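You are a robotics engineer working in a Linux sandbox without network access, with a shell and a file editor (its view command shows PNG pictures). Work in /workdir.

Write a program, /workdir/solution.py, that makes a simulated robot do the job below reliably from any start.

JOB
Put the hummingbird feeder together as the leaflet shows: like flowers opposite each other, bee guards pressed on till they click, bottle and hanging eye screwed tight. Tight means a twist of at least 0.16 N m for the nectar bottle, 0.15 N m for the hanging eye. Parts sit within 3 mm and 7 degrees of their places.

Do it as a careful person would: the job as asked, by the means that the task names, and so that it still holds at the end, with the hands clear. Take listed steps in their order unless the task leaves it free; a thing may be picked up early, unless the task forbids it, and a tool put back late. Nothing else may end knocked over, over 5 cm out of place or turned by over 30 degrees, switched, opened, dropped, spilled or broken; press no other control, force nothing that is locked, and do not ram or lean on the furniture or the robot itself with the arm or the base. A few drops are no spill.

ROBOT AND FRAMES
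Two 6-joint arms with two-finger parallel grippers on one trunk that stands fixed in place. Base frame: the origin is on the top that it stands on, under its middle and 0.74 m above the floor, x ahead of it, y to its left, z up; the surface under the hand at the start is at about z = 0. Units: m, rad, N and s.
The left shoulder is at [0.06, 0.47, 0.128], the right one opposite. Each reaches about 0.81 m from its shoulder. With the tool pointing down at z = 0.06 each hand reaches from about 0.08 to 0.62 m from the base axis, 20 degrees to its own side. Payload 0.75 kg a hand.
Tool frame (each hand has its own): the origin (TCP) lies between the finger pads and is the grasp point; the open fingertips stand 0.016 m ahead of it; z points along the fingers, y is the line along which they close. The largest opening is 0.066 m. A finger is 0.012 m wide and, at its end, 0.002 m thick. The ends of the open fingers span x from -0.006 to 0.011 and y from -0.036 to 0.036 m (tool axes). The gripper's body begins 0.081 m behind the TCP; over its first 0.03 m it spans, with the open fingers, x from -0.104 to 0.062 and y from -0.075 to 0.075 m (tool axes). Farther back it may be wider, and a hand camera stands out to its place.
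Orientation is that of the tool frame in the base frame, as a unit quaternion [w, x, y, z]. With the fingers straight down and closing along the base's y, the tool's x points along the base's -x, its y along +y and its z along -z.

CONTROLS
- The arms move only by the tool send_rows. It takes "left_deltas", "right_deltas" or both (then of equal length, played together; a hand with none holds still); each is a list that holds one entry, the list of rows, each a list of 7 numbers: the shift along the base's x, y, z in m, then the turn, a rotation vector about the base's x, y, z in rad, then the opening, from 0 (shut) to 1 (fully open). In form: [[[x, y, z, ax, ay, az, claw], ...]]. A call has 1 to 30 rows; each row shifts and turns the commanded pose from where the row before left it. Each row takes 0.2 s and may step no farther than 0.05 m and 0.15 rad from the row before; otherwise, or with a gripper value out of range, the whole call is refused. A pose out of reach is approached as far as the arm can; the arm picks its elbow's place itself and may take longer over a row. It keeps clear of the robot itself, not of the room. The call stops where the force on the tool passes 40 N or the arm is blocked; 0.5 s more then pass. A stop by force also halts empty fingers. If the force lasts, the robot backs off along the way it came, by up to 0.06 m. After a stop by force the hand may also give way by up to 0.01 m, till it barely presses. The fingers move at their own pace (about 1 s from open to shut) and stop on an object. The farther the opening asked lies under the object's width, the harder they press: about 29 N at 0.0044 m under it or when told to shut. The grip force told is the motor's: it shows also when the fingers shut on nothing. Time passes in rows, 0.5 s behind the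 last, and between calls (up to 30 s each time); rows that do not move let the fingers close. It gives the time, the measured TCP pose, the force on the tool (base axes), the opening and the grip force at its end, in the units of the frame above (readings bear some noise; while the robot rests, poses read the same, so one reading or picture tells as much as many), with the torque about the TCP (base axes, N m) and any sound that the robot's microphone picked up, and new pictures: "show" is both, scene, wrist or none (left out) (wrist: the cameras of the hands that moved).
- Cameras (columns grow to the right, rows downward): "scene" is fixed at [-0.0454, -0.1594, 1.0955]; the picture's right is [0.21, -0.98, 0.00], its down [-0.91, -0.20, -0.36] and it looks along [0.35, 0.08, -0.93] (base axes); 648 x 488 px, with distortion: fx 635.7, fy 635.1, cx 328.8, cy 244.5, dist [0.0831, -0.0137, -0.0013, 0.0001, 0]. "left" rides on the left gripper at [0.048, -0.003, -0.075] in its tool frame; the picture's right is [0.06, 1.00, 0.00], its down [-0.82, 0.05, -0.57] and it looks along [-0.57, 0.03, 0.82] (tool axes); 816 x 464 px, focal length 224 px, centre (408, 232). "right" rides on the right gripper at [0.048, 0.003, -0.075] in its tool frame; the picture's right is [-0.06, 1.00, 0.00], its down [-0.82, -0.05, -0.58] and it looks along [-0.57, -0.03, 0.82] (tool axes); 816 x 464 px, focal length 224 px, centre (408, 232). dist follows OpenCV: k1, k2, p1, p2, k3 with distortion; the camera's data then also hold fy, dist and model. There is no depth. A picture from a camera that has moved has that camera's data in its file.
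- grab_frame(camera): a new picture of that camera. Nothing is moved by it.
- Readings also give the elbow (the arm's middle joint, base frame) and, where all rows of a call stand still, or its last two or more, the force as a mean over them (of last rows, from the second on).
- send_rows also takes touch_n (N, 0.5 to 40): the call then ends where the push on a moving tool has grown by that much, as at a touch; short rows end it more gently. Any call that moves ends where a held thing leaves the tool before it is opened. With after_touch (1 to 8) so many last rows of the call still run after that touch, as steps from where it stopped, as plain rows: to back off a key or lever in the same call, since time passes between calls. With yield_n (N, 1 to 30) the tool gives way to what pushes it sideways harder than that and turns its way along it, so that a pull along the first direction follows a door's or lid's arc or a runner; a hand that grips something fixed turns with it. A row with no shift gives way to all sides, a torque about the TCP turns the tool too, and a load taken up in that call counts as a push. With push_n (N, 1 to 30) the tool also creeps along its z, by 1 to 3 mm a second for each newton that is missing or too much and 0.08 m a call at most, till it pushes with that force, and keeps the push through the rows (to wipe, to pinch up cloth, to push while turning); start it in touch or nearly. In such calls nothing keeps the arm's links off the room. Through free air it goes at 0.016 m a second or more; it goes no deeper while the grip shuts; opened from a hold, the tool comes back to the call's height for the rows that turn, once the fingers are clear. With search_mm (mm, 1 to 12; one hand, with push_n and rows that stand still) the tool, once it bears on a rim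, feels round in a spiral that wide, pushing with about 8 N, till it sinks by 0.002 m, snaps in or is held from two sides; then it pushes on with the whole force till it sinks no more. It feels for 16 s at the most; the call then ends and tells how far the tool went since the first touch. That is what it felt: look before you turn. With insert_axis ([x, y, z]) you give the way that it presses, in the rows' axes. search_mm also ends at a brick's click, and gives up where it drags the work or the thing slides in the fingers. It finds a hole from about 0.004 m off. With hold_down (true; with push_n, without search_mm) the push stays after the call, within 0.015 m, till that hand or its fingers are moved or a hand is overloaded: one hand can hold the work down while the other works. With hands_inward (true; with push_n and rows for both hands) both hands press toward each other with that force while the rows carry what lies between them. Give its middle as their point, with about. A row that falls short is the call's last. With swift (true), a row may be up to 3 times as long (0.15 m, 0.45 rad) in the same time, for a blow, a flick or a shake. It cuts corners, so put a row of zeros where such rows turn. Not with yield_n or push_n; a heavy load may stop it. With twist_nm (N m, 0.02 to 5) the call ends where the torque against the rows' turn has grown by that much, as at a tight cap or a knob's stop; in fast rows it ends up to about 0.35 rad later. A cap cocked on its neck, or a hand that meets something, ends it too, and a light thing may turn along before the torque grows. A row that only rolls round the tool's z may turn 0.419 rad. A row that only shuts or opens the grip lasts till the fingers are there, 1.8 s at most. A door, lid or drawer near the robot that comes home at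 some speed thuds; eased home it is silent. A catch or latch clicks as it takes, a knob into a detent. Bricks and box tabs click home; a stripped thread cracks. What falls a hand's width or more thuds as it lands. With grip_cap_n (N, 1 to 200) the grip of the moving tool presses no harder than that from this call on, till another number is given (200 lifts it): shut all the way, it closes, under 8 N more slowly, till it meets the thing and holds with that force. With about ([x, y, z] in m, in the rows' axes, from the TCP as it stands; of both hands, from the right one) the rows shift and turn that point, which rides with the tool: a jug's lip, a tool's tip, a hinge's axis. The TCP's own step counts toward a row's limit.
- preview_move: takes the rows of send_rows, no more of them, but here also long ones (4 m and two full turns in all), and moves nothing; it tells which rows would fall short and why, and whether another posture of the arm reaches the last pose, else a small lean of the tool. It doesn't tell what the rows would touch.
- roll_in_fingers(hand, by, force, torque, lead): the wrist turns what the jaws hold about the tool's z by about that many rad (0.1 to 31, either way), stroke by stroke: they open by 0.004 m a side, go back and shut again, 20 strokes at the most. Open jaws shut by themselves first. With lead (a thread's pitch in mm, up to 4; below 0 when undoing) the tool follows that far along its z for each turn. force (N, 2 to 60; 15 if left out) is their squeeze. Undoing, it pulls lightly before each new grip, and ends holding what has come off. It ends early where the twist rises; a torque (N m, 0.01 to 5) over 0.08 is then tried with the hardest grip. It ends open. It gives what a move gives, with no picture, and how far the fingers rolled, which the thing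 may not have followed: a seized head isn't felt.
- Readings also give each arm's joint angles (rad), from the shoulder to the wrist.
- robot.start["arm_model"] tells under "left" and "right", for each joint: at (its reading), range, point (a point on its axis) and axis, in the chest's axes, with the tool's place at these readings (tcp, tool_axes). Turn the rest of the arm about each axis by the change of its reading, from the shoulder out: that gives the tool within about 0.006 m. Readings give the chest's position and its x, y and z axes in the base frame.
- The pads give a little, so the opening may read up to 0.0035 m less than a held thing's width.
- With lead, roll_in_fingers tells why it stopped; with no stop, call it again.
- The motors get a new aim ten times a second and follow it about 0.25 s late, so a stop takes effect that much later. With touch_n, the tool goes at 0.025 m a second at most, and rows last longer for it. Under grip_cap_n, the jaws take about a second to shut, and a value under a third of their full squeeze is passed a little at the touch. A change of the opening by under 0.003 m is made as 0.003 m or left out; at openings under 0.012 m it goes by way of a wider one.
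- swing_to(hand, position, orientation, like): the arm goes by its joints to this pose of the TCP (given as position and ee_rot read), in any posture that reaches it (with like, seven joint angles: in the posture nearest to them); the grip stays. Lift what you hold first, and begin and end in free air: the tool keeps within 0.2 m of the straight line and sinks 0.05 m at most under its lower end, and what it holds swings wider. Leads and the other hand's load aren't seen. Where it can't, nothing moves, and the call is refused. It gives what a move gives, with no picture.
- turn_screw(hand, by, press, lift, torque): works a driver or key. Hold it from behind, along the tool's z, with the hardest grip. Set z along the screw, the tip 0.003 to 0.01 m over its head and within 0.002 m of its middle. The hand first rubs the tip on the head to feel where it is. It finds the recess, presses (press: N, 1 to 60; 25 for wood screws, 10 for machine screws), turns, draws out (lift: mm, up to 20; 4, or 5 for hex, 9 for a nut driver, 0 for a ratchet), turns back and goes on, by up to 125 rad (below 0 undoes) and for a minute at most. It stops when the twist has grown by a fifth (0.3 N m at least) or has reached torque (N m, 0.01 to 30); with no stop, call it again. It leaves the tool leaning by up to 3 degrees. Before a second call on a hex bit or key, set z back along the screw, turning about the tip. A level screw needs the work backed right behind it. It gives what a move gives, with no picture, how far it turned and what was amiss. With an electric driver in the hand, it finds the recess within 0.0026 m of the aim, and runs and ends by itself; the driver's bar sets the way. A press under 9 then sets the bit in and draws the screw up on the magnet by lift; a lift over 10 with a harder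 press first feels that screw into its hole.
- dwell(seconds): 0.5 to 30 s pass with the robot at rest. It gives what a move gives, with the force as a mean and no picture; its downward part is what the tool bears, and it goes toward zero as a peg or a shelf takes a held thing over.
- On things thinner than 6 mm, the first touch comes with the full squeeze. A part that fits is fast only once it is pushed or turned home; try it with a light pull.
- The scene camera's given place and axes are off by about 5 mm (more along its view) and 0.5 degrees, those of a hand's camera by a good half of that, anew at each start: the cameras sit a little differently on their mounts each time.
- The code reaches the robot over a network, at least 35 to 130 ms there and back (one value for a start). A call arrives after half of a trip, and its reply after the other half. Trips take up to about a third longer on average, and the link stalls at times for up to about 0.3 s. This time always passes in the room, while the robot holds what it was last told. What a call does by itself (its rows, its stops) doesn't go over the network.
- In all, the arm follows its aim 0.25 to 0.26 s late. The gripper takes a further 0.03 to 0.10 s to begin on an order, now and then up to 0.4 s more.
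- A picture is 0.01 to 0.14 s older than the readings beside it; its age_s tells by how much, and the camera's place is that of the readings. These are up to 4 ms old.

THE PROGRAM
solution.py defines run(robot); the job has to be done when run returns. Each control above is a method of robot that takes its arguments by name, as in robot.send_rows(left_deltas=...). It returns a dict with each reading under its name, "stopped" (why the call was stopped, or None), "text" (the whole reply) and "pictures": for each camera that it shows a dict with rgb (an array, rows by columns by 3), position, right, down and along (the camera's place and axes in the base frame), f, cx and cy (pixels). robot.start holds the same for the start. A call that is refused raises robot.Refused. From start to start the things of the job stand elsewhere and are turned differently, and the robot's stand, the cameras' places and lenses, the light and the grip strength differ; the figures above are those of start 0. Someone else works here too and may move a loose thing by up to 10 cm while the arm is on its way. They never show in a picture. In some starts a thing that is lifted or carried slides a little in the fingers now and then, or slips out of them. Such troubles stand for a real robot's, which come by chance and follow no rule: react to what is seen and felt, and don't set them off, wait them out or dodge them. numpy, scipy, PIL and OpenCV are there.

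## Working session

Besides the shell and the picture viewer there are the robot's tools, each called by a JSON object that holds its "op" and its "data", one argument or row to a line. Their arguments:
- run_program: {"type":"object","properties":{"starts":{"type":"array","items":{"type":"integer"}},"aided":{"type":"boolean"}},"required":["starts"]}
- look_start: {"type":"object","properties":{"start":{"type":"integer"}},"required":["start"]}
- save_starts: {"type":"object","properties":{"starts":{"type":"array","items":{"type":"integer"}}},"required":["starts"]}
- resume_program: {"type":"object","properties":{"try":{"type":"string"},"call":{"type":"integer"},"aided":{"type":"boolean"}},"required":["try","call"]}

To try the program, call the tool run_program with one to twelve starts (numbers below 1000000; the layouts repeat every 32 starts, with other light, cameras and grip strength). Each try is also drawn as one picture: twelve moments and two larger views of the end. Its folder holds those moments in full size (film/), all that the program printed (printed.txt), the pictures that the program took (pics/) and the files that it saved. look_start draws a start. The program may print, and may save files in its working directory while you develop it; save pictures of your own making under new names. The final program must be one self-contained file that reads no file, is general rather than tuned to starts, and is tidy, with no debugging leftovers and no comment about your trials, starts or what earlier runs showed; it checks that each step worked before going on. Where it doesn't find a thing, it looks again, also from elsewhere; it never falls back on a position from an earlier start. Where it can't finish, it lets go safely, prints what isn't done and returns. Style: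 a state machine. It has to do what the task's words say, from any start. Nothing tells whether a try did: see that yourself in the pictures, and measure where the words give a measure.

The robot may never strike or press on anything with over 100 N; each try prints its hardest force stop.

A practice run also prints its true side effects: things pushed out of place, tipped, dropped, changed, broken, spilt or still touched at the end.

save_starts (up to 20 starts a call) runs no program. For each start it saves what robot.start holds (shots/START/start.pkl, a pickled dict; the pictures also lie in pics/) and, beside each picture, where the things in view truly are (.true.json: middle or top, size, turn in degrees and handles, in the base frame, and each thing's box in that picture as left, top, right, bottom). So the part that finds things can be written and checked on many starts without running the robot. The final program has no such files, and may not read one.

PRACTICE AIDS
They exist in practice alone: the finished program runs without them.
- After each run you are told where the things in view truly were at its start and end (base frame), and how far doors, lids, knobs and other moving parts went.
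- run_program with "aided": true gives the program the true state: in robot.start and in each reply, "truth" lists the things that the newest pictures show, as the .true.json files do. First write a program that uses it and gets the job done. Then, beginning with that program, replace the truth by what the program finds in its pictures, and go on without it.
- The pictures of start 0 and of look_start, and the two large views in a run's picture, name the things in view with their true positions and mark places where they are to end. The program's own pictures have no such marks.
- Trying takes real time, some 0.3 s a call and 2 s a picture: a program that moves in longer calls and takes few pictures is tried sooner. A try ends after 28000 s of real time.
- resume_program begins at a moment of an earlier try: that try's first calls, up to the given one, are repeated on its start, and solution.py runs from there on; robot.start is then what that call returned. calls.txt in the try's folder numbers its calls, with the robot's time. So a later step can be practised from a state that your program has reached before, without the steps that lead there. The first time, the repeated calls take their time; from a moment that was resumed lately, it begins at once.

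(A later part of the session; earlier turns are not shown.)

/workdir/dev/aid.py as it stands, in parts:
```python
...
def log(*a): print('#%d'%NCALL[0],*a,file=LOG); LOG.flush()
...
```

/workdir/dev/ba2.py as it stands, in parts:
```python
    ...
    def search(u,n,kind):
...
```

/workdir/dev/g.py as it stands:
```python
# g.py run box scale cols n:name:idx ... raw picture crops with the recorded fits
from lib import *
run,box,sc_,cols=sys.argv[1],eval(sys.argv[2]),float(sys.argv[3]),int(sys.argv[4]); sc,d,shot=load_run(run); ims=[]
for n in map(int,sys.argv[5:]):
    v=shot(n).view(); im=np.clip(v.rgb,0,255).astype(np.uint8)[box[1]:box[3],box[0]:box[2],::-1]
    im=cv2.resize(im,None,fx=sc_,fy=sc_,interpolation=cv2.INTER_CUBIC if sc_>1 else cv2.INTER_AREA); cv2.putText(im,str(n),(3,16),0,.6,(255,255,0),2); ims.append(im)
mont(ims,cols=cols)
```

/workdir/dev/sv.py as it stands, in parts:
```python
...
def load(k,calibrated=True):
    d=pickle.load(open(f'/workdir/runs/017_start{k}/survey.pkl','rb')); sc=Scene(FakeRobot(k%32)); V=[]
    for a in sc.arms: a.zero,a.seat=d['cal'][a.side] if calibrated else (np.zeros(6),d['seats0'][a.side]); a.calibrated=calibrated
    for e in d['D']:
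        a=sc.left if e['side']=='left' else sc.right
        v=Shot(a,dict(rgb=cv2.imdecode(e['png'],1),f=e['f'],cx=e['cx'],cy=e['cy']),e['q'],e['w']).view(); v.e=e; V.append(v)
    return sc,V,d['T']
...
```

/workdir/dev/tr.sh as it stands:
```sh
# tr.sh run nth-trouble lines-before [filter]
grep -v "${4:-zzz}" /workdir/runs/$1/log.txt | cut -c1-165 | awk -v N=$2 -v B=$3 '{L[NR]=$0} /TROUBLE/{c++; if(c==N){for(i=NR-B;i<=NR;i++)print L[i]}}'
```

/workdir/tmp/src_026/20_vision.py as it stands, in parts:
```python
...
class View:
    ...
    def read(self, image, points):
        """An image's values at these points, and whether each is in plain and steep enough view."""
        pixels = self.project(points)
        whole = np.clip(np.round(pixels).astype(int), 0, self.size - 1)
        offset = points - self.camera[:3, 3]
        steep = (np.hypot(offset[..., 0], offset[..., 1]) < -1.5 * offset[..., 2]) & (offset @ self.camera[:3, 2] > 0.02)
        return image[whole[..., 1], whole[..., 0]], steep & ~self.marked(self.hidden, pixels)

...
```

{"op": "run_program", "data": {
  "starts": [1,3,7,10,13,17,20,22,26,27,28,31],
  "aided": true
}}

```text
start 1: the program ran to its end; ended at 1003 s after 620 calls; force stops 0; side effects: none; picture: runs/027_start1/film.png
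truly, at the start (base frame, m): feeder base middle [0.32, 0.0, 0.028], turned -90.0 degrees; perch ring middle [0.279, 0.307, 0.006], turned 16.0 degrees; white flower middle [0.189, 0.063, 0.006], turned -92.0 degrees; pink flower middle [0.434, -0.003, 0.006], turned -87.0 degrees; white flower middle [0.289, -0.239, 0.006], turned -82.0 degrees; pink flower middle [0.462, -0.368, 0.006], turned 122.0 degrees; ant moat middle [0.391, -0.326, 0.009], turned 92.0 degrees; bee guard middle [0.463, -0.283, 0.007], turned 41.0 degrees; bee guard middle [0.425, -0.055, 0.007], turned -99.0 degrees; bee guard middle [0.164, -0.135, 0.007], turned -56.0 degrees; bee guard middle [0.177, -0.055, 0.007], turned -160.0 degrees; nectar bottle middle [0.155, -0.335, 0.029], turned 155.0 degrees; hanging eye middle [0.346, -0.113, 0.008], turned -90.0 degrees; leaflet middle [0.625, -0.019, 0.133], turned -90.0 degrees; bottle holder middle [0.435, -0.19, 0.009], turned -90.0 degrees
truly, at the end (base frame, m): feeder base middle [0.308, -0.111, 0.028], turned -136.0 degrees; perch ring middle [0.308, -0.112, 0.018], turned 179.0 degrees; white flower middle [0.308, -0.165, 0.04], turned -40.0 degrees; pink flower middle [0.361, -0.111, 0.04], turned 125.0 degrees; white flower middle [0.309, -0.059, 0.04], turned -73.0 degrees; pink flower middle [0.255, -0.11, 0.04], turned 131.0 degrees; ant moat middle [0.308, -0.111, 0.165], turned -85.0 degrees; bee guard middle [0.308, -0.164, 0.054], turned -48.0 degrees; bee guard middle [0.255, -0.11, 0.054], turned -149.0 degrees; bee guard middle [0.361, -0.112, 0.054], turned -60.0 degrees; bee guard middle [0.309, -0.058, 0.054], turned -70.0 degrees; nectar bottle middle [0.308, -0.111, 0.105], turned -29.0 degrees; hanging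 eye middle [0.308, -0.111, 0.19], turned 172.0 degrees; bottle holder middle [0.435, -0.19, 0.009], turned -90.0 degrees
The feeder is put together.

start 3: the program ran to its end; ended at 1044 s after 630 calls; force stops 2, the hardest at 40 N; side effects: none; picture: runs/027_start3/film.png
truly, at the start (base frame, m): feeder base middle [0.262, -0.038, 0.028], turned 84.0 degrees; perch ring middle [0.123, 0.201, 0.006], turned -166.0 degrees; white flower middle [0.159, -0.228, 0.006], turned -76.0 degrees; pink flower middle [0.344, -0.382, 0.006], turned -97.0 degrees; white flower middle [0.246, -0.253, 0.006], turned 80.0 degrees; pink flower middle [0.251, -0.425, 0.006], turned -172.0 degrees; ant moat middle [0.423, -0.421, 0.009], turned -88.0 degrees; bee guard middle [0.008, -0.261, 0.007], turned -98.0 degrees; bee guard middle [-0.004, -0.211, 0.007], turned -33.0 degrees; bee guard middle [0.245, -0.482, 0.007], turned 123.0 degrees; bee guard middle [0.374, -0.138, 0.007], turned 55.0 degrees; nectar bottle middle [0.368, -0.287, 0.076], turned -78.0 degrees; hanging eye middle [0.34, 0.158, 0.008], turned 52.0 degrees; bottle holder middle [0.368, -0.287, 0.009], turned -78.0 degrees
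truly, at the end (base frame, m): feeder base middle [0.238, -0.077, 0.028], turned 56.0 degrees; perch ring middle [0.238, -0.076, 0.018], turned 61.0 degrees; white flower middle [0.229, -0.025, 0.04], turned -31.0 degrees; pink flower middle [0.185, -0.087, 0.04], turned -164.0 degrees; white flower middle [0.248, -0.13, 0.04], turned -96.0 degrees; pink flower middle [0.289, -0.067, 0.04], turned 171.0 degrees; ant moat middle [0.239, -0.076, 0.165], turned 165.0 degrees; bee guard middle [0.248, -0.129, 0.054], turned 77.0 degrees; bee guard middle [0.186, -0.087, 0.054], turned 37.0 degrees; bee guard middle [0.29, -0.067, 0.054], turned 164.0 degrees; bee guard middle [0.228, -0.025, 0.054], turned 126.0 degrees; nectar bottle middle [0.238, -0.077, 0.105], turned 102.0 degrees; hanging eye middle [0.238, -0.077, 0.19], turned 152.0 degrees; bottle holder middle [0.368, -0.287, 0.009], turned -78.0 degrees
GUARDS: the bee guard is not where it was
The feeder is put together.

start 7: the program ran to its end; ended at 1156 s after 725 calls; force stops 2, the hardest at 40 N; side effects: none; picture: runs/027_start7/film.png
truly, at the start (base frame, m): feeder base middle [0.187, -0.019, 0.028], turned 73.0 degrees; perch ring middle [0.194, 0.284, 0.006], turned 74.0 degrees; white flower middle [0.283, -0.158, 0.006], turned -127.0 degrees; pink flower middle [0.269, -0.241, 0.006], turned -83.0 degrees; white flower middle [0.394, -0.029, 0.006], turned -22.0 degrees; pink flower middle [0.431, -0.317, 0.006], turned 166.0 degrees; ant moat middle [0.42, -0.46, 0.009], turned 129.0 degrees; bee guard middle [0.303, -0.498, 0.007], turned -87.0 degrees; bee guard middle [0.212, -0.352, 0.007], turned -72.0 degrees; bee guard middle [0.267, -0.359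, 0.007], turned -130.0 degrees; nectar bottle middle [0.039, -0.219, 0.029], turned -170.0 degrees; hanging eye middle [0.409, 0.095, 0.008], turned 9.0 degrees; bottle holder middle [0.385, -0.24, 0.009], turned -90.0 degrees
truly, at the end (base frame, m): feeder base middle [0.17, -0.068, 0.028], turned 74.0 degrees; perch ring middle [0.171, -0.068, 0.018], turned -105.0 degrees; white flower middle [0.143, -0.023, 0.04], turned -116.0 degrees; pink flower middle [0.215, -0.042, 0.04], turned 152.0 degrees; white flower middle [0.197, -0.114, 0.04], turned 0.0 degrees; pink flower middle [0.123, -0.095, 0.04], turned -96.0 degrees; ant moat middle [0.171, -0.068, 0.165], turned -18.0 degrees; bee guard middle [0.123, -0.094, 0.054], turned 140.0 degrees; bee guard middle [0.144, -0.021, 0.054], turned 1.0 degrees; bee guard middle [0.216, -0.042, 0.054], turned -128.0 degrees; bee guard middle [0.196, -0.114, 0.054], turned 118.0 degrees; nectar bottle middle [0.17, -0.068, 0.105], turned 47.0 degrees; hanging eye middle [0.17, -0.068, 0.19], turned 34.0 degrees; bottle holder middle [0.385, -0.24, 0.009], turned -90.0 degrees
The feeder is put together.

start 10: the program ran to its end; ended at 867 s after 533 calls; force stops 0; side effects: none; picture: runs/027_start10/film.png
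truly, at the start (base frame, m): feeder base middle [0.327, 0.033, 0.028], turned -85.0 degrees; perch ring middle [0.294, 0.301, 0.006], turned -5.0 degrees; white flower middle [0.127, -0.115, 0.006], turned -28.0 degrees; pink flower middle [0.479, 0.01, 0.006], turned 76.0 degrees; white flower middle [0.148, -0.248, 0.006], turned 57.0 degrees; pink flower middle [0.215, -0.101, 0.006], turned 85.0 degrees; ant moat middle [0.575, -0.279, 0.009], turned -132.0 degrees; bee guard middle [0.23, -0.188, 0.007], turned -160.0 degrees; bee guard middle [0.291, -0.202, 0.007], turned 29.0 degrees; bee guard middle [0.353, -0.16, 0.007], turned 118.0 degrees; bee guard middle [0.3, -0.288, 0.007], turned -113.0 degrees; nectar bottle middle [0.18, 0.01, 0.029], turned -90.0 degrees; hanging eye middle [0.47, 0.335, 0.008], turned 161.0 degrees; bottle holder middle [0.435, -0.19, 0.009], turned -90.0 degrees; leaflet middle [0.623, 0.082, 0.133], turned -88.0 degrees
truly, at the end (base frame, m): feeder base middle [0.436, -0.358, 0.028], turned -84.0 degrees; perch ring middle [0.437, -0.358, 0.018], turned -129.0 degrees; white flower middle [0.403, -0.399, 0.04], turned -5.0 degrees; pink flower middle [0.476, -0.391, 0.04], turned -178.0 degrees; white flower middle [0.47, -0.316, 0.04], turned 33.0 degrees; pink flower middle [0.394, -0.323, 0.04], turned 123.0 degrees; ant moat middle [0.575, -0.279, 0.009], turned -132.0 degrees; bee guard middle [0.383, -0.425, 0.026], turned 137.0 degrees; bee guard middle [0.291, -0.202, 0.007], turned 29.0 degrees; bee guard middle [0.353, -0.16, 0.007], turned 118.0 degrees; bee guard middle [0.47, -0.316, 0.054], turned -65.0 degrees; nectar bottle middle [0.18, 0.01, 0.029], turned -90.0 degrees; hanging eye middle [0.47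, 0.335, 0.008], turned 161.0 degrees; bottle holder middle [0.435, -0.19, 0.009], turned -90.0 degrees
FLOWERS: the base is not where it was
GUARDS: the bee guard does not sit on its place
GUARDS: a bee guard has not clicked
GUARDS: a bee guard has not clicked
GUARDS: a bee guard has not clicked
GUARDS: a bee guard has not clicked
GUARDS: a bee guard has not clicked
GUARDS: a bee guard has not clicked
Not done: bottle, ant moat, bee guard, hanging eye.

start 13: the program ran to its end; ended at 1227 s after 658 calls; force stops 1, the hardest at 55 N; side effects: none; picture: runs/027_start13/film.png
truly, at the start (base frame, m): feeder base middle [0.26, -0.034, 0.028], turned 87.0 degrees; perch ring middle [0.272, 0.291, 0.006], turned 58.0 degrees; white flower middle [0.246, -0.31, 0.006], turned 156.0 degrees; pink flower middle [0.241, -0.377, 0.006], turned -158.0 degrees; white flower middle [0.126, 0.023, 0.006], turned 158.0 degrees; pink flower middle [0.059, -0.271, 0.006], turned -79.0 degrees; ant moat middle [0.412, -0.055, 0.009], turned -73.0 degrees; bee guard middle [0.088, -0.133, 0.007], turned 150.0 degrees; bee guard middle [0.37, -0.262, 0.007], turned -133.0 degrees; bee guard middle [0.34, -0.355, 0.007], turned 111.0 degrees; bee guard middle [0.087, -0.2, 0.007], turned 61.0 degrees; nectar bottle middle [0.438, -0.387, 0.029], turned 128.0 degrees; hanging eye middle [0.404, 0.101, 0.008], turned -172.0 degrees; bottle holder middle [0.385, -0.19, 0.009], turned -90.0 degrees; leaflet middle [0.575, -0.011, 0.133], turned -90.0 degrees
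truly, at the end (base frame, m): feeder base middle [0.476, -0.373, 0.028], turned 111.0 degrees; perch ring middle [0.476, -0.374, 0.018], turned -69.0 degrees; white flower middle [0.428, -0.352, 0.04], turned -68.0 degrees; pink flower middle [0.497, -0.325, 0.04], turned -135.0 degrees; white flower middle [0.524, -0.395, 0.04], turned 177.0 degrees; pink flower middle [0.476, -0.378, 0.044], turned -80.0 degrees; ant moat middle [0.214, -0.122, 0.009], turned -44.0 degrees; bee guard middle [0.088, -0.133, 0.007], turned 150.0 degrees; bee guard middle [0.37, -0.262, 0.007], turned -133.0 degrees; bee guard middle [0.34, -0.355, 0.007], turned 111.0 degrees; bee guard middle [-0.01, -0.333, 0.007], turned 23.0 degrees; nectar bottle middle [0.277, -0.269, 0.028], turned 43.0 degrees; hanging eye middle [0.404, 0.101, 0.008], turned -172.0 degrees; bottle holder middle [0.385, -0.19, 0.009], turned -90.0 degrees
FLOWERS: the pink flower does not slide down
While putting the pink flower back: the right arm was stopped: stopped in row 11 (right hand): the force on the tool passed its limit at 55 N (the readings are from after the stop); the commanded pose is now the measured one
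FLOWERS: no loose pink flower or white flower is to be seen
FLOWERS: no loose pink flower or white flower is to be seen
FLOWERS: no loose pink flower or white flower is to be seen
FLOWERS: no loose pink flower or white flower is to be seen
FLOWERS: no loose pink flower or white flower is to be seen
FLOWERS: no loose pink flower or white flower is to be seen
Not done: bottle, ant moat, pink flower, bee guard, hanging eye.

start 17: the program ran to its end; ended at 1029 s after 655 calls; force stops 0; side effects: none; picture: runs/027_start17/film.png
truly, at the start (base frame, m): feeder base middle [0.175, 0.037, 0.028], turned 147.0 degrees; perch ring middle [0.281, 0.362, 0.006], turned 34.0 degrees; white flower middle [0.217, -0.107, 0.006], turned -178.0 degrees; pink flower middle [0.325, -0.008, 0.006], turned 159.0 degrees; white flower middle [0.336, -0.114, 0.006], turned 108.0 degrees; pink flower middle [0.347, -0.257, 0.006], turned 49.0 degrees; ant moat middle [0.132, -0.167, 0.009], turned 155.0 degrees; bee guard middle [0.262, -0.422, 0.007], turned -1.0 degrees; bee guard middle [0.282, -0.188, 0.007], turned 8.0 degrees; bee guard middle [0.313, -0.415, 0.007], turned 47.0 degrees; bee guard middle [0.383, -0.108, 0.007], turned -171.0 degrees; nectar bottle middle [0.468, -0.341, 0.029], turned -67.0 degrees; hanging eye middle [0.406, 0.022, 0.008], turned -4.0 degrees; bottle holder middle [0.435, -0.19, 0.009], turned -90.0 degrees; leaflet middle [0.608, 0.038, 0.133], turned -87.0 degrees
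truly, at the end (base frame, m): feeder base middle [0.168, -0.059, 0.028], turned 116.0 degrees; perch ring middle [0.168, -0.06, 0.018], turned 161.0 degrees; white flower middle [0.218, -0.076, 0.04], turned 35.0 degrees; pink flower middle [0.15, -0.108, 0.04], turned 139.0 degrees; white flower middle [0.118, -0.041, 0.04], turned 113.0 degrees; pink flower middle [0.185, -0.009, 0.04], turned 54.0 degrees; ant moat middle [0.167, -0.059, 0.165], turned 74.0 degrees; bee guard middle [0.218, -0.076, 0.054], turned -28.0 degrees; bee guard middle [0.118, -0.042, 0.054], turned 163.0 degrees; bee guard middle [0.185, -0.009, 0.054], turned 102.0 degrees; bee guard middle [0.151, -0.109, 0.054], turned 102.0 degrees; nectar bottle middle [0.168, -0.059, 0.105], turned -5.0 degrees; hanging eye middle [0.168, -0.059, 0.19], turned 5.0 degrees; bottle holder middle [0.435, -0.19, 0.009], turned -90.0 degrees
The feeder is put together.

start 20: the program ran to its end; ended at 1087 s after 638 calls; force stops 0; side effects: none; picture: runs/027_start20/film.png
truly, at the start (base frame, m): feeder base middle [0.233, 0.064, 0.028], turned -157.0 degrees; perch ring middle [0.294, 0.333, 0.006], turned -99.0 degrees; white flower middle [0.402, 0.048, 0.006], turned 180.0 degrees; pink flower middle [0.293, -0.245, 0.006], turned -6.0 degrees; white flower middle [0.185, -0.086, 0.006], turned -45.0 degrees; pink flower middle [0.374, -0.266, 0.006], turned -179.0 degrees; ant moat middle [0.581, -0.286, 0.009], turned 122.0 degrees; bee guard middle [0.246, -0.305, 0.007], turned -169.0 degrees; bee guard middle [0.305, -0.307, 0.007], turned -167.0 degrees; bee guard middle [0.079, -0.174, 0.007], turned 72.0 degrees; bee guard middle [0.166, -0.289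, 0.007], turned -31.0 degrees; nectar bottle middle [0.314, -0.21, 0.029], turned -124.0 degrees; hanging eye middle [0.399, 0.126, 0.008], turned 23.0 degrees; leaflet middle [0.606, -0.004, 0.133], turned -86.0 degrees; bottle holder middle [0.435, -0.14, 0.009], turned -90.0 degrees
truly, at the end (base frame, m): feeder base middle [0.459, -0.4, 0.028], turned -177.0 degrees; perch ring middle [0.458, -0.4, 0.018], turned 91.0 degrees; white flower middle [0.419, -0.366, 0.04], turned -106.0 degrees; pink flower middle [0.495, -0.361, 0.04], turned -41.0 degrees; white flower middle [0.497, -0.435, 0.04], turned 156.0 degrees; pink flower middle [0.423, -0.44, 0.04], turned -78.0 degrees; ant moat middle [0.458, -0.4, 0.165], turned 2.0 degrees; bee guard middle [0.498, -0.436, 0.054], turned 104.0 degrees; bee guard middle [0.423, -0.44, 0.054], turned -60.0 degrees; bee guard middle [0.494, -0.361, 0.054], turned -41.0 degrees; nectar bottle middle [0.459, -0.4, 0.105], turned 92.0 degrees; hanging eye middle [0.459, -0.4, 0.19], turned 137.0 degrees; bottle holder middle [0.435, -0.14, 0.009], turned -90.0 degrees
EYE: the fingers do not hold the hanging eye rightly
The feeder is put together.

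start 22: the program ran to its end; ended at 1000 s after 626 calls; force stops 0; side effects: none; picture: runs/027_start22/film.png
truly, at the start (base frame, m): feeder base middle [0.315, 0.017, 0.028], turned -89.0 degrees; perch ring middle [0.285, 0.28, 0.006], turned 141.0 degrees; white flower middle [0.449, -0.316, 0.006], turned 173.0 degrees; pink flower middle [0.455, 0.001, 0.006], turned 162.0 degrees; white flower middle [0.269, -0.324, 0.006], turned -121.0 degrees; pink flower middle [0.176, -0.202, 0.006], turned 161.0 degrees; ant moat middle [0.407, -0.452, 0.009], turned -117.0 degrees; bee guard middle [0.139, -0.1, 0.007], turned 51.0 degrees; bee guard middle [0.477, -0.075, 0.007], turned -146.0 degrees; bee guard middle [0.374, -0.37, 0.007], turned 28.0 degrees; bee guard middle [0.188, -0.305, 0.007], turned 161.0 degrees; nectar bottle middle [0.349, -0.189, 0.029], turned 112.0 degrees; hanging eye middle [0.192, 0.1, 0.008], turned -86.0 degrees; leaflet middle [0.625, 0.031, 0.133], turned -88.0 degrees; bottle holder middle [0.435, -0.19, 0.009], turned -90.0 degrees
truly, at the end (base frame, m): feeder base middle [0.167, -0.063, 0.028], turned -121.0 degrees; perch ring middle [0.166, -0.062, 0.018], turned 15.0 degrees; white flower middle [0.115, -0.076, 0.04], turned -127.0 degrees; pink flower middle [0.179, -0.114, 0.04], turned -170.0 degrees; white flower middle [0.217, -0.05, 0.04], turned -144.0 degrees; pink flower middle [0.153, -0.011, 0.04], turned 158.0 degrees; ant moat middle [0.167, -0.062, 0.165], turned 61.0 degrees; bee guard middle [0.154, -0.011, 0.054], turned 159.0 degrees; bee guard middle [0.115, -0.076, 0.054], turned -161.0 degrees; bee guard middle [0.18, -0.114, 0.054], turned -49.0 degrees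; bee guard middle [0.218, -0.05, 0.054], turned 135.0 degrees; nectar bottle middle [0.167, -0.063, 0.105], turned -1.0 degrees; hanging eye middle [0.167, -0.063, 0.19], turned -170.0 degrees; bottle holder middle [0.435, -0.19, 0.009], turned -90.0 degrees
The feeder is put together.

start 26: the program ran to its end; ended at 936 s after 594 calls; force stops 0; side effects: none; picture: runs/027_start26/film.png
truly, at the start (base frame, m): feeder base middle [0.295, 0.018, 0.028], turned 1.0 degrees; perch ring middle [0.305, 0.282, 0.006], turned 102.0 degrees; white flower middle [0.293, -0.354, 0.006], turned -112.0 degrees; pink flower middle [0.149, -0.115, 0.006], turned -85.0 degrees; white flower middle [0.414, -0.477, 0.006], turned -143.0 degrees; pink flower middle [0.273, -0.279, 0.006], turned -97.0 degrees; ant moat middle [0.537, -0.287, 0.009], turned 19.0 degrees; bee guard middle [0.162, -0.246, 0.007], turned 43.0 degrees; bee guard middle [0.415, -0.391, 0.007], turned 176.0 degrees; bee guard middle [0.375, -0.263, 0.007], turned 69.0 degrees; bee guard middle [0.454, -0.124, 0.007], turned -179.0 degrees; nectar bottle middle [0.277, -0.165, 0.029], turned 6.0 degrees; hanging eye middle [0.469, -0.002, 0.008], turned -13.0 degrees; bottle holder middle [0.435, -0.19, 0.009], turned -90.0 degrees; leaflet middle [0.629, -0.013, 0.133], turned -89.0 degrees
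truly, at the end (base frame, m): feeder base middle [0.294, -0.107, 0.028], turned -25.0 degrees; perch ring middle [0.295, -0.107, 0.018], turned -25.0 degrees; white flower middle [0.278, -0.058, 0.04], turned -20.0 degrees; pink flower middle [0.245, -0.124, 0.04], turned 40.0 degrees; white flower middle [0.313, -0.157, 0.04], turned 54.0 degrees; pink flower middle [0.343, -0.089, 0.04], turned 146.0 degrees; ant moat middle [0.294, -0.108, 0.165], turned 2.0 degrees; bee guard middle [0.344, -0.089, 0.054], turned -47.0 degrees; bee guard middle [0.276, -0.058, 0.054], turned -76.0 degrees; bee guard middle [0.312, -0.157, 0.054], turned -8.0 degrees; bee guard middle [0.245, -0.125, 0.054], turned 95.0 degrees; nectar bottle middle [0.294, -0.107, 0.105], turned -18.0 degrees; hanging eye middle [0.294, -0.107, 0.19], turned 150.0 degrees; bottle holder middle [0.435, -0.19, 0.009], turned -90.0 degrees
The feeder is put together.

start 27: the program ran to its end; ended at 1445 s after 702 calls; force stops 0; side effects: none; picture: runs/027_start27/film.png
truly, at the start (base frame, m): feeder base middle [0.208, -0.082, 0.028], turned 160.0 degrees; perch ring middle [0.237, 0.299, 0.006], turned -19.0 degrees; white flower middle [0.119, -0.289, 0.006], turned -14.0 degrees; pink flower middle [0.215, -0.248, 0.006], turned 56.0 degrees; white flower middle [0.243, -0.379, 0.006], turned 35.0 degrees; pink flower middle [0.357, 0.055, 0.006], turned 64.0 degrees; ant moat middle [0.473, -0.277, 0.009], turned 88.0 degrees; bee guard middle [0.357, -0.329, 0.007], turned 25.0 degrees; bee guard middle [0.426, -0.046, 0.007], turned -156.0 degrees; bee guard middle [0.301, -0.35, 0.007], turned -127.0 degrees; bee guard middle [0.325, -0.237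, 0.007], turned 53.0 degrees; nectar bottle middle [0.464, -0.089, 0.029], turned 64.0 degrees; hanging eye middle [0.439, 0.056, 0.008], turned -71.0 degrees; bottle holder middle [0.435, -0.19, 0.009], turned -90.0 degrees
truly, at the end (base frame, m): feeder base middle [0.454, -0.346, 0.028], turned 160.0 degrees; perch ring middle [0.455, -0.345, 0.018], turned 160.0 degrees; white flower middle [0.503, -0.324, 0.04], turned -62.0 degrees; pink flower middle [0.431, -0.298, 0.04], turned 176.0 degrees; white flower middle [0.406, -0.37, 0.04], turned -139.0 degrees; pink flower middle [0.477, -0.393, 0.04], turned 99.0 degrees; ant moat middle [0.305, -0.256, 0.009], turned 91.0 degrees; bee guard middle [0.432, -0.298, 0.054], turned 144.0 degrees; bee guard middle [0.502, -0.324, 0.054], turned -104.0 degrees; bee guard middle [0.407, -0.369, 0.054], turned -91.0 degrees; nectar bottle middle [0.464, -0.089, 0.029], turned 64.0 degrees; hanging eye middle [0.439, 0.056, 0.008], turned -71.0 degrees; bottle holder middle [0.435, -0.19, 0.009], turned -90.0 degrees
GUARDS: the bottle is not where it was
GUARDS: no loose bee guard is to be seen
GUARDS: no loose bee guard is to be seen
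GUARDS: no loose bee guard is to be seen
GUARDS: no loose bee guard is to be seen
GUARDS: no loose bee guard is to be seen
GUARDS: no loose bee guard is to be seen
Not done: bottle, ant moat, bee guard, hanging eye.

start 28: the program ran to its end; ended at 852 s after 545 calls; force stops 0; side effects: none; picture: runs/027_start28/film.png
truly, at the start (base frame, m): feeder base middle [0.285, -0.036, 0.028], turned -75.0 degrees; perch ring middle [0.287, 0.302, 0.006], turned -119.0 degrees; white flower middle [0.279, -0.171, 0.006], turned 62.0 degrees; pink flower middle [0.094, -0.238, 0.006], turned 85.0 degrees; white flower middle [0.172, -0.27, 0.006], turned -61.0 degrees; pink flower middle [0.117, -0.024, 0.006], turned -135.0 degrees; ant moat middle [0.35, -0.448, 0.009], turned 28.0 degrees; bee guard middle [0.285, -0.246, 0.007], turned 133.0 degrees; bee guard middle [0.205, -0.216, 0.007], turned 154.0 degrees; bee guard middle [0.026, -0.244, 0.007], turned 122.0 degrees; bee guard middle [0.413, -0.352, 0.007], turned -2.0 degrees; nectar bottle middle [0.513, -0.407, 0.029], turned -137.0 degrees; hanging eye middle [0.427, 0.028, 0.008], turned -33.0 degrees; bottle holder middle [0.385, -0.24, 0.009], turned -90.0 degrees
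truly, at the end (base frame, m): feeder base middle [0.259, -0.087, 0.028], turned -97.0 degrees; perch ring middle [0.259, -0.087, 0.018], turned 128.0 degrees; white flower middle [0.226, -0.044, 0.04], turned 110.0 degrees; pink flower middle [0.301, -0.054, 0.04], turned 50.0 degrees; white flower middle [0.291, -0.129, 0.04], turned 177.0 degrees; pink flower middle [0.217, -0.12, 0.04], turned -91.0 degrees; ant moat middle [0.259, -0.087, 0.165], turned -61.0 degrees; bee guard middle [0.291, -0.129, 0.054], turned 86.0 degrees; bee guard middle [0.226, -0.045, 0.054], turned -75.0 degrees; bee guard middle [0.3, -0.054, 0.054], turned 60.0 degrees; bee guard middle [0.217, -0.119, 0.054], turned 175.0 degrees; nectar bottle middle [0.259, -0.087, 0.105], turned -11.0 degrees; hanging eye middle [0.259, -0.087, 0.19], turned 178.0 degrees; bottle holder middle [0.385, -0.24, 0.009], turned -90.0 degrees
The feeder is put together.

start 31: the program ran to its end; ended at 1256 s after 785 calls; force stops 1, the hardest at 40 N; side effects: none; picture: runs/027_start31/film.png
truly, at the start (base frame, m): feeder base middle [0.384, 0.023, 0.028], turned 94.0 degrees; perch ring middle [0.27, 0.349, 0.006], turned -107.0 degrees; white flower middle [0.243, 0.178, 0.006], turned 135.0 degrees; pink flower middle [0.234, -0.004, 0.006], turned -119.0 degrees; white flower middle [0.566, -0.282, 0.006], turned 57.0 degrees; pink flower middle [0.174, -0.173, 0.006], turned -163.0 degrees; ant moat middle [0.388, -0.419, 0.009], turned -138.0 degrees; bee guard middle [0.137, -0.001, 0.007], turned 87.0 degrees; bee guard middle [0.266, -0.06, 0.007], turned -14.0 degrees; bee guard middle [0.421, -0.28, 0.007], turned -141.0 degrees; bee guard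 middle [0.364, -0.313, 0.007], turned -93.0 degrees; nectar bottle middle [0.327, -0.183, 0.029], turned 20.0 degrees; hanging eye middle [0.406, 0.142, 0.008], turned 75.0 degrees; bottle holder middle [0.435, -0.19, 0.009], turned -90.0 degrees; leaflet middle [0.625, 0.024, 0.133], turned -92.0 degrees
truly, at the end (base frame, m): feeder base middle [0.47, -0.404, 0.028], turned 52.0 degrees; perch ring middle [0.47, -0.404, 0.018], turned 7.0 degrees; white flower middle [0.464, -0.35, 0.04], turned 90.0 degrees; pink flower middle [0.523, -0.397, 0.04], turned 133.0 degrees; white flower middle [0.477, -0.456, 0.04], turned 81.0 degrees; pink flower middle [0.418, -0.411, 0.04], turned -110.0 degrees; ant moat middle [0.471, -0.405, 0.165], turned -73.0 degrees; bee guard middle [0.464, -0.351, 0.054], turned 144.0 degrees; bee guard middle [0.418, -0.41, 0.054], turned 163.0 degrees; bee guard middle [0.476, -0.456, 0.054], turned 134.0 degrees; bee guard middle [0.523, -0.398, 0.054], turned -85.0 degrees; nectar bottle middle [0.47, -0.404, 0.105], turned -98.0 degrees; hanging eye middle [0.47, -0.404, 0.19], turned 82.0 degrees; bottle holder middle [0.435, -0.19, 0.009], turned -90.0 degrees
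RING: the base is not where it was
FLOWERS: the right arm was stopped: stopped in row 1 (right hand): the force on the tool passed its limit at 40 N (the readings are from after the stop); the commanded pose is now the measured one
FLOWERS: the base is not where it was
The feeder is put together.
```

```bash
cd /workdir
bash dev/tr.sh 027_start10 1 6 bear; echo; bash dev/tr.sh 027_start10 2 26 bear; echo; bash dev/tr.sh 027_start13 2 22 bear
```

```text
#170   seen [485.1   8.9] T(479 10 z0 yaw76 tilt0)
#171     settled 1 [0.6 0.3 0.1]
#175      fit pink 0.97/103 [ 1.4  0.3 -0.5] [ 0.6 -0.6  0.5]
#175   held [-1.1 -1.   0.2] w 0.0342 25.4 T(478 9 z12 yaw77 tilt1)
#177      fit pink 0.95/102 [ 0.3 -0.3 -1.7] [1.5 1.5 0.1]
#177      fit base 1.00/22 [ 1.5 -0.9  2.2] [0.  0.  0.2]
#177 TROUBLE the base is not where it was

#254   ON bee guard T(470 -317 z48 yaw-65 tilt0) T(436 -358 z0 yaw-84 tilt0)
#257      fit base 0.97/124 [-0.1 -0.4  2.7] [-0.3 -0.  -0.2]
#257      fit sieve 1.00/36 [ 0.3  0.6 -0. ]
#258     settled 1 [-0.1 -0.4  0.4]
#262    ! heard: snap
#264 TAKE bee guard right score 4.8 [ 234.6 -186.3] -> [ 407.7 -397.7   55. ] tilts 0 0
#266      fit yellow 1.00/34 [ 0.9 -0.7 -0.1] [-0.  -0.   1.1]
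#266      fit sieve 1.00/36 [-0.5  0.1  0. ]
#266   seen [ 235.5 -187. ] T(230 -188 z0 yaw-160 tilt0)
#268      fit yellow 1.00/44 [ 0.5 -0.2  0. ] [ 0.  -0.   0.3]
#268      fit sieve 1.00/36 [-0.3  0.1  0. ]
#268   seen [ 236.  -187.3] T(230 -188 z0 yaw-160 tilt0)
#270     settled 2 [ 0.5  0.4 -0.6]
#274      fit sieve 1.00/36 [-0.1 -0.1  0. ]
#274   held [-0.6 -0.1 -0.3] w 0.0143 25.3 T(229 -188 z25 yaw-160 tilt0)
#276      fit sieve 1.00/36 [-0.   0.1  0. ]
#276      fit base 1.00/126 [-0.3 -0.7  2.4] [ 0.1 -0.1 -0. ]
#276      fit spout 1.00/12 [-0.2 -0.2 -0. ]
#277     settled 1 [ 0.3  0.4 -0.2]
#281     down 4 [ 1.2  0.9 -7.5] short 2.3 17.5
#282      fit sieve 0.92/36 [0.3 0.9 0. ]
#282     slipped False [0. 0. 0.] 0
#282   in [ 1.6  1.4 -3.6] [-2.2 -0.3 17.5]
#282   let go [ 408.6 -397.3   53.6] [-2.2 -0.3 17.5]
#285      fit sieve 0.47/36 [1.  4.1 0. ]
#287      fit sieve 0.47/36 [0.9 3.7 0. ]
#287 TROUBLE the bee guard does not sit on its place

#132     settled 3 [ 0.7 -0.2 -0.6]
#134     down 2 [ 0.1  0.7 -5. ] short 6.3 12.8
#135      fit pink 0.85/108 [-0.1 -0.  -0.4] [-1.5  1.6 -0.7]
#135     slipped False [0. 0. 0.] 0
#138      fit pink 0.82/110 [-0.1 -0.1 -0.4] [-1.3  1.4 -0.8]
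#138      fit base 0.98/125 [0.2 0.  0.4] [-0.2  0.1  0.3]
#138      fit spout 1.00/12 [ 0.6  0.4 -0. ]
#142     settled 4 [-0.5  0.2  0.6]
#144     down 2 [ 0.9  0.  -7.6] short 5.0 4.7
#145      fit pink 0.90/107 [-0.1 -0.1 -0.3] [-1.7  1.8 -0.9]
#145     slipped False [0. 0. 0.] 0
#148      fit pink 0.79/110 [-0.1 -0.1 -0.3] [-1.2  1.3 -0.9]
#148      fit base 0.98/133 [-0.6 -0.3  0.6] [-0.2  0.1  0.1]
#148      fit spout 1.00/12 [ 0.4  0.4 -0. ]
#154     settled 6 [ 0.9 -1.   2.3]
#156     down 2 [  0.9  -0.2 -14.1] short 0.2 5.0
#157      fit pink 0.82/103 [-0.1 -0.2 -0.6] [-2.8  2.9 -1.2]
#157     slipped False [0. 0. 0.] 0
#157   in [ 2.  -1.  -7.8] [1.3 2.7 5. ]
#158     down 1 [ 0.   1.6 -4.4] short 7.8 10.2
#159 TROUBLE the pink flower does not slide down
#161    ! stopped in row 11 (right hand): the force on the tool passed its limit at 55 N (the readings are from after the stop); the commanded pose is now the measur
#161 TROUBLE the right arm was stopped: stopped in row 11 (right hand): the force on the tool passed its limit at 55 N (the readings are from after the stop); the co
```

```bash
cd /workdir/dev; python3 g.py 027_start10 280,40,540,270 2 3 276 282 285 && cp ../tmp/a.png ../tmp/b.png; python3 g.py 027_start13 280,40,540,270 2 3 148 157 $(python3 -c "
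import pickle;print(min(k for k in pickle.load(open('/workdir/runs/027_start13/rec.pkl','rb'))['SHOTS'] if k>157))"); python3 -c "
import cv2,numpy as np
a,b=cv2.imread('/workdir/tmp/a.png'),cv2.imread('/workdir/tmp/b.png'); cv2.imwrite('/workdir/tmp/a.png',np.vstack([b,a]))"; python3 - <<'E'
import pickle,numpy as np
np.set_printoptions(precision=3,suppress=True,linewidth=200)
for run,a,b in(('027_start10',277,283),('027_start13',149,161)):
    for r in pickle.load(open(f'/workdir/runs/{run}/rec.pkl','rb'))['REC']:
        if a<=r['n']<=b: print(r['n'],(r['pose'][:3,3]*1000).round(1),'lag',((r['aim']-r['q'])*1000).round(),'lead',(r['lead']*1000).round().astype(int).tolist(),r['f'])
E
```

```text
277 [ 405.7 -400.5   78. ] lag [  4.  -4.  11.   1. -15.  14.] lead [[1, -35, -8, -1, -12, 1], [4, -1, 8, 3, -4, 9]] [ 2.2 -0.4  6.8]
278 [ 406.5 -399.8   72. ] lag [  2.   4.  16.  -2. -21.   8.] lead [[1, -36, -7, -2, -14, 3], [4, -3, 11, 2, -4, 14]] [ 1.7  0.2 13.8]
279 [ 406.8 -399.8   71.1] lag [  2.   8.  14.  -2. -15.   8.] lead [[1, -36, -7, -2, -14, 3], [4, -3, 11, 2, -4, 14]] [-0.4  0.1 14.5]
280 [ 406.8 -399.8   70.9] lag [  2.  14.  13.  -2. -15.   8.] lead [[1, -36, -7, -2, -14, 3], [4, -3, 11, 2, -4, 14]] [-0.3  0.1 17.2]
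281 [ 406.9 -399.6   70.6] lag [  2.  19.  12.  -3. -12.   8.] lead [[1, -36, -7, -2, -14, 3], [4, -3, 11, 2, -4, 14]] [-2.2 -0.3 17.5]
283 [ 404.8 -400.1   63. ] lag [ 3.  2.  7. -4. -8.  9.] lead [[1, -36, -7, -2, -14, 3], [4, -3, 11, 2, -4, 14]] [0.8 0.5 9.1]
149 [291.2 -51.4  77.6] lag [  6. -17.   4.  10. -11.   3.] lead [[-3, -30, -13, -5, -9, -2], [5, -20, 5, 9, 2, 1]] [3.9 6.8 2.5]
150 [290.  -49.6  79.4] lag [  5. -14.   6.   8. -14.   3.] lead [[-2, -29, -14, -4, -11, -2], [6, -18, 4, 9, 1, 3]] [3.4 6.5 3.6]
151 [291.  -49.5  79.5] lag [  5. -13.   9.  12. -14.   1.] lead [[-2, -29, -14, -5, -12, -2], [6, -16, 5, 9, 1, 3]] [4.3 4.7 2.9]
152 [289.8 -48.9  78.9] lag [  6. -10.   6.   3.  -9.   3.] lead [[-2, -28, -13, -4, -13, -2], [5, -14, 7, 10, 0, 2]] [2.2 2.9 2.8]
153 [290.7 -50.1  79.2] lag [  5.  -8.   8.   8. -13.   0.] lead [[-2, -27, -13, -6, -11, -2], [5, -12, 6, 7, 1, 3]] [1.9 2.  3.5]
154 [291.5 -51.2  79.2] lag [  7.  -6.   8.  10. -16.   2.] lead [[-3, -26, -13, -5, -12, -2], [5, -10, 7, 8, 1, 2]] [2.2 3.5 4.1]
155 [292.4 -50.5  70.6] lag [  3.  -1.  16.   2. -24.  -0.] lead [[-2, -25, -13, -5, -14, -2], [6, -8, 8, 9, 0, 2]] [ 0.6  4.  13. ]
156 [292.4 -51.4  65.1] lag [ 4. -1.  3.  2. -7.  1.] lead [[-2, -25, -13, -5, -14, -2], [6, -8, 8, 9, 0, 2]] [1.3 2.7 5. ]
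158 [292.4 -49.8  60.8] lag [  9.   9.   7.  10. -12.  -2.] lead [[-2, -25, -13, -5, -14, -2], [6, -8, 8, 9, 0, 2]] [ 1.8  0.7 10.2]
159 [291.3 -51.2  74.9] lag [  6. -42. -13.   6.   2.  -2.] lead [[-2, -25, -13, -5, -13, -2], [6, -8, 7, 9, 1, 2]] [ 0.5  0.  -8.8]
160 [292.1 -50.8  88.4] lag [  2. -44.  -4.   5.  -4.   2.] lead [[-2, -25, -8, -5, -15, -2], [6, -8, 10, 9, -2, 2]] [-0.3 -1.9 -8.4]
161 [  64.4 -258.1   62. ] lag [0. 0. 0. 0. 0. 0.] lead [[-2, -25, -8, -5, -15, -2], [6, -8, 10, 9, -2, 2]] [-1.1 -6.1 -3.4]
```

View /workdir/tmp/a.png

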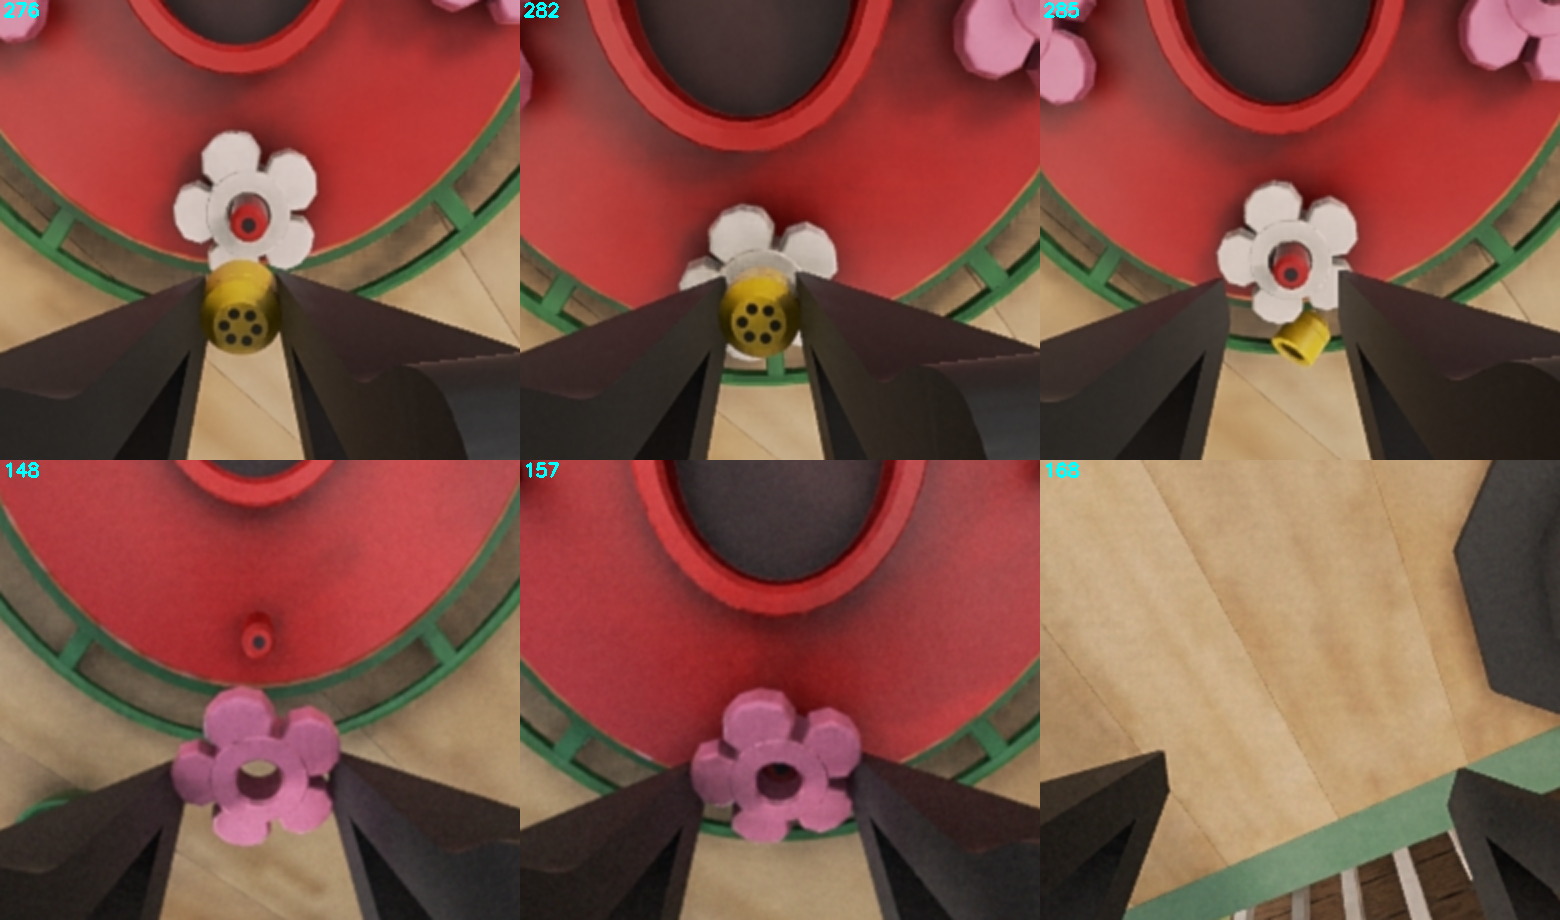

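```bash
cd /workdir; cat > dev/gs.py <<'E'
import glob,re,sys,numpy as np
kind=sys.argv[1]; R=[]
for f in sorted(glob.glob('/workdir/runs/%s_start*/log.txt'%sys.argv[2])):
    L=open(f).read().split('\n'); on=False
    for i,l in enumerate(L):
        if 'TAKE' in l: on=kind in l and re.search(r' 55\. *\] tilts',l); st=None
        if on and 'settled' in l: st=l.split('settled')[1]
        if on and ' down ' in l and any('slipped' in x for x in L[i+1:i+12]) and 'in [' not in L[i-1]:
            m=re.search(r'down (\d+) \[(.*)\] short (\S+) (\S+)',l); d=np.array(m[2].split(),float); s=np.array(re.search(r'\[(.*)\]',st)[1].split(),float)
            nxt=next(x for x in L[i+1:] if re.search('  in |settled|TROUBLE| down ',x)); res='retry'
            if '  in ' in nxt: res='ok' if ' ON ' in next(x for x in L[i+1:] if re.search(' ON |TROUBLE',x)) else 'FAIL'
            R.append((float(m[3]),int(m[1]),float(m[4]),round(float(np.hypot(*(d+s)[:2])),1),round(float(np.hypot(*d[:2])),1),res,f.split('/')[3].replace('start',''),l.split()[0]))
R.sort(); print(len(R),'short pct',np.percentile([r[0] for r in R],[10,50,75,90]),'lat pct',np.percentile([r[3] for r in R],[50,75,90,97]))
for r in R:
    if r[0]>float(sys.argv[3]) or r[5]!='ok': print(*r)
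E
python3 dev/gs.py guard "02[4-7]" 1.0; python3 dev/gs.py flower "02[67]" 1.0
```

```text
190 short pct [-2.7   0.1   0.9   3.91] lat pct [0.8   1.275 1.9   2.4  ]
1.8 4 13.6 1.7 1.2 ok 024_6 #196
1.8 4 16.0 1.6 1.4 ok 025_2 #349
2.0 4 17.0 1.3 1.2 ok 026_31 #348
2.1 4 12.6 2.1 1.0 ok 026_3 #213
2.2 4 0.4 1.3 1.4 ok 027_7 #327
2.2 4 15.1 1.9 1.7 ok 027_17 #247
2.3 4 12.7 1.0 0.4 ok 027_22 #235
2.3 4 17.5 2.0 1.5 FAIL 027_10 #281
2.4 4 11.6 0.4 0.2 ok 024_12 #227
2.5 4 17.9 2.2 1.6 ok 026_24 #289
2.5 4 19.2 1.8 1.6 ok 026_25 #300
2.6 4 12.7 1.9 1.6 ok 025_16 #241
3.1 3 14.3 1.2 1.5 retry 027_7 #404
3.1 3 18.5 4.0 3.1 retry 026_29 #374
3.1 3 18.6 1.5 1.7 retry 026_7 #317
3.3 3 13.8 2.9 2.4 retry 025_21 #392
3.3 3 17.5 1.9 1.2 retry 024_8 #332
3.4 3 14.3 1.9 1.7 retry 024_5 #307
3.5 3 14.8 1.3 0.8 retry 024_2 #470
3.5 3 16.2 1.6 1.0 retry 025_23 #502
3.8 3 12.3 1.5 1.4 retry 027_7 #314
3.9 3 2.8 0.5 0.7 retry 025_9 #289
3.9 3 9.0 0.9 0.8 retry 026_7 #273
4.0 3 20.3 2.3 2.2 retry 026_1 #311
4.1 3 2.5 0.4 0.4 retry 027_7 #213
4.2 3 5.3 0.5 0.3 retry 027_7 #226
4.2 3 12.0 2.1 0.9 retry 027_7 #239
4.2 3 15.2 1.3 0.7 retry 024_8 #294
4.6 3 2.2 0.4 1.0 retry 027_7 #301
4.6 3 11.5 2.8 2.5 retry 025_9 #270
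4.6 3 20.6 2.3 1.8 retry 024_4 #473
4.8 3 13.7 0.6 0.6 retry 024_11 #260
5.3 2 3.7 2.0 2.0 retry 025_9 #279
5.3 2 18.2 2.4 2.0 retry 025_21 #399
5.5 2 13.6 2.0 1.6 retry 027_7 #196
5.6 2 12.9 1.1 1.3 retry 026_7 #262
5.6 2 16.2 1.5 1.2 retry 025_9 #250
5.8 2 14.7 1.3 0.4 retry 027_7 #289
6.0 2 10.6 1.6 1.5 retry 025_9 #259
6.3 2 10.8 1.3 1.0 retry 026_7 #251
6.9 2 17.9 4.8 3.6 retry 027_7 #364
8.3 1 4.7 2.4 2.2 retry 027_7 #203
101 short pct [-1.4 -0.1  0.5  0.8] lat pct [0.6 0.9 1.4 1.9]
0.2 2 5.0 2.2 0.9 FAIL 027_13 #156
5.0 2 4.7 0.4 0.9 retry 027_13 #144
5.7 2 6.6 1.3 0.8 retry 027_13 #116
5.9 2 12.1 1.4 1.1 retry 027_13 #125
6.3 2 12.8 0.9 0.7 retry 027_13 #134
7.4 1 4.7 0.4 0.4 retry 026_27 #268
```

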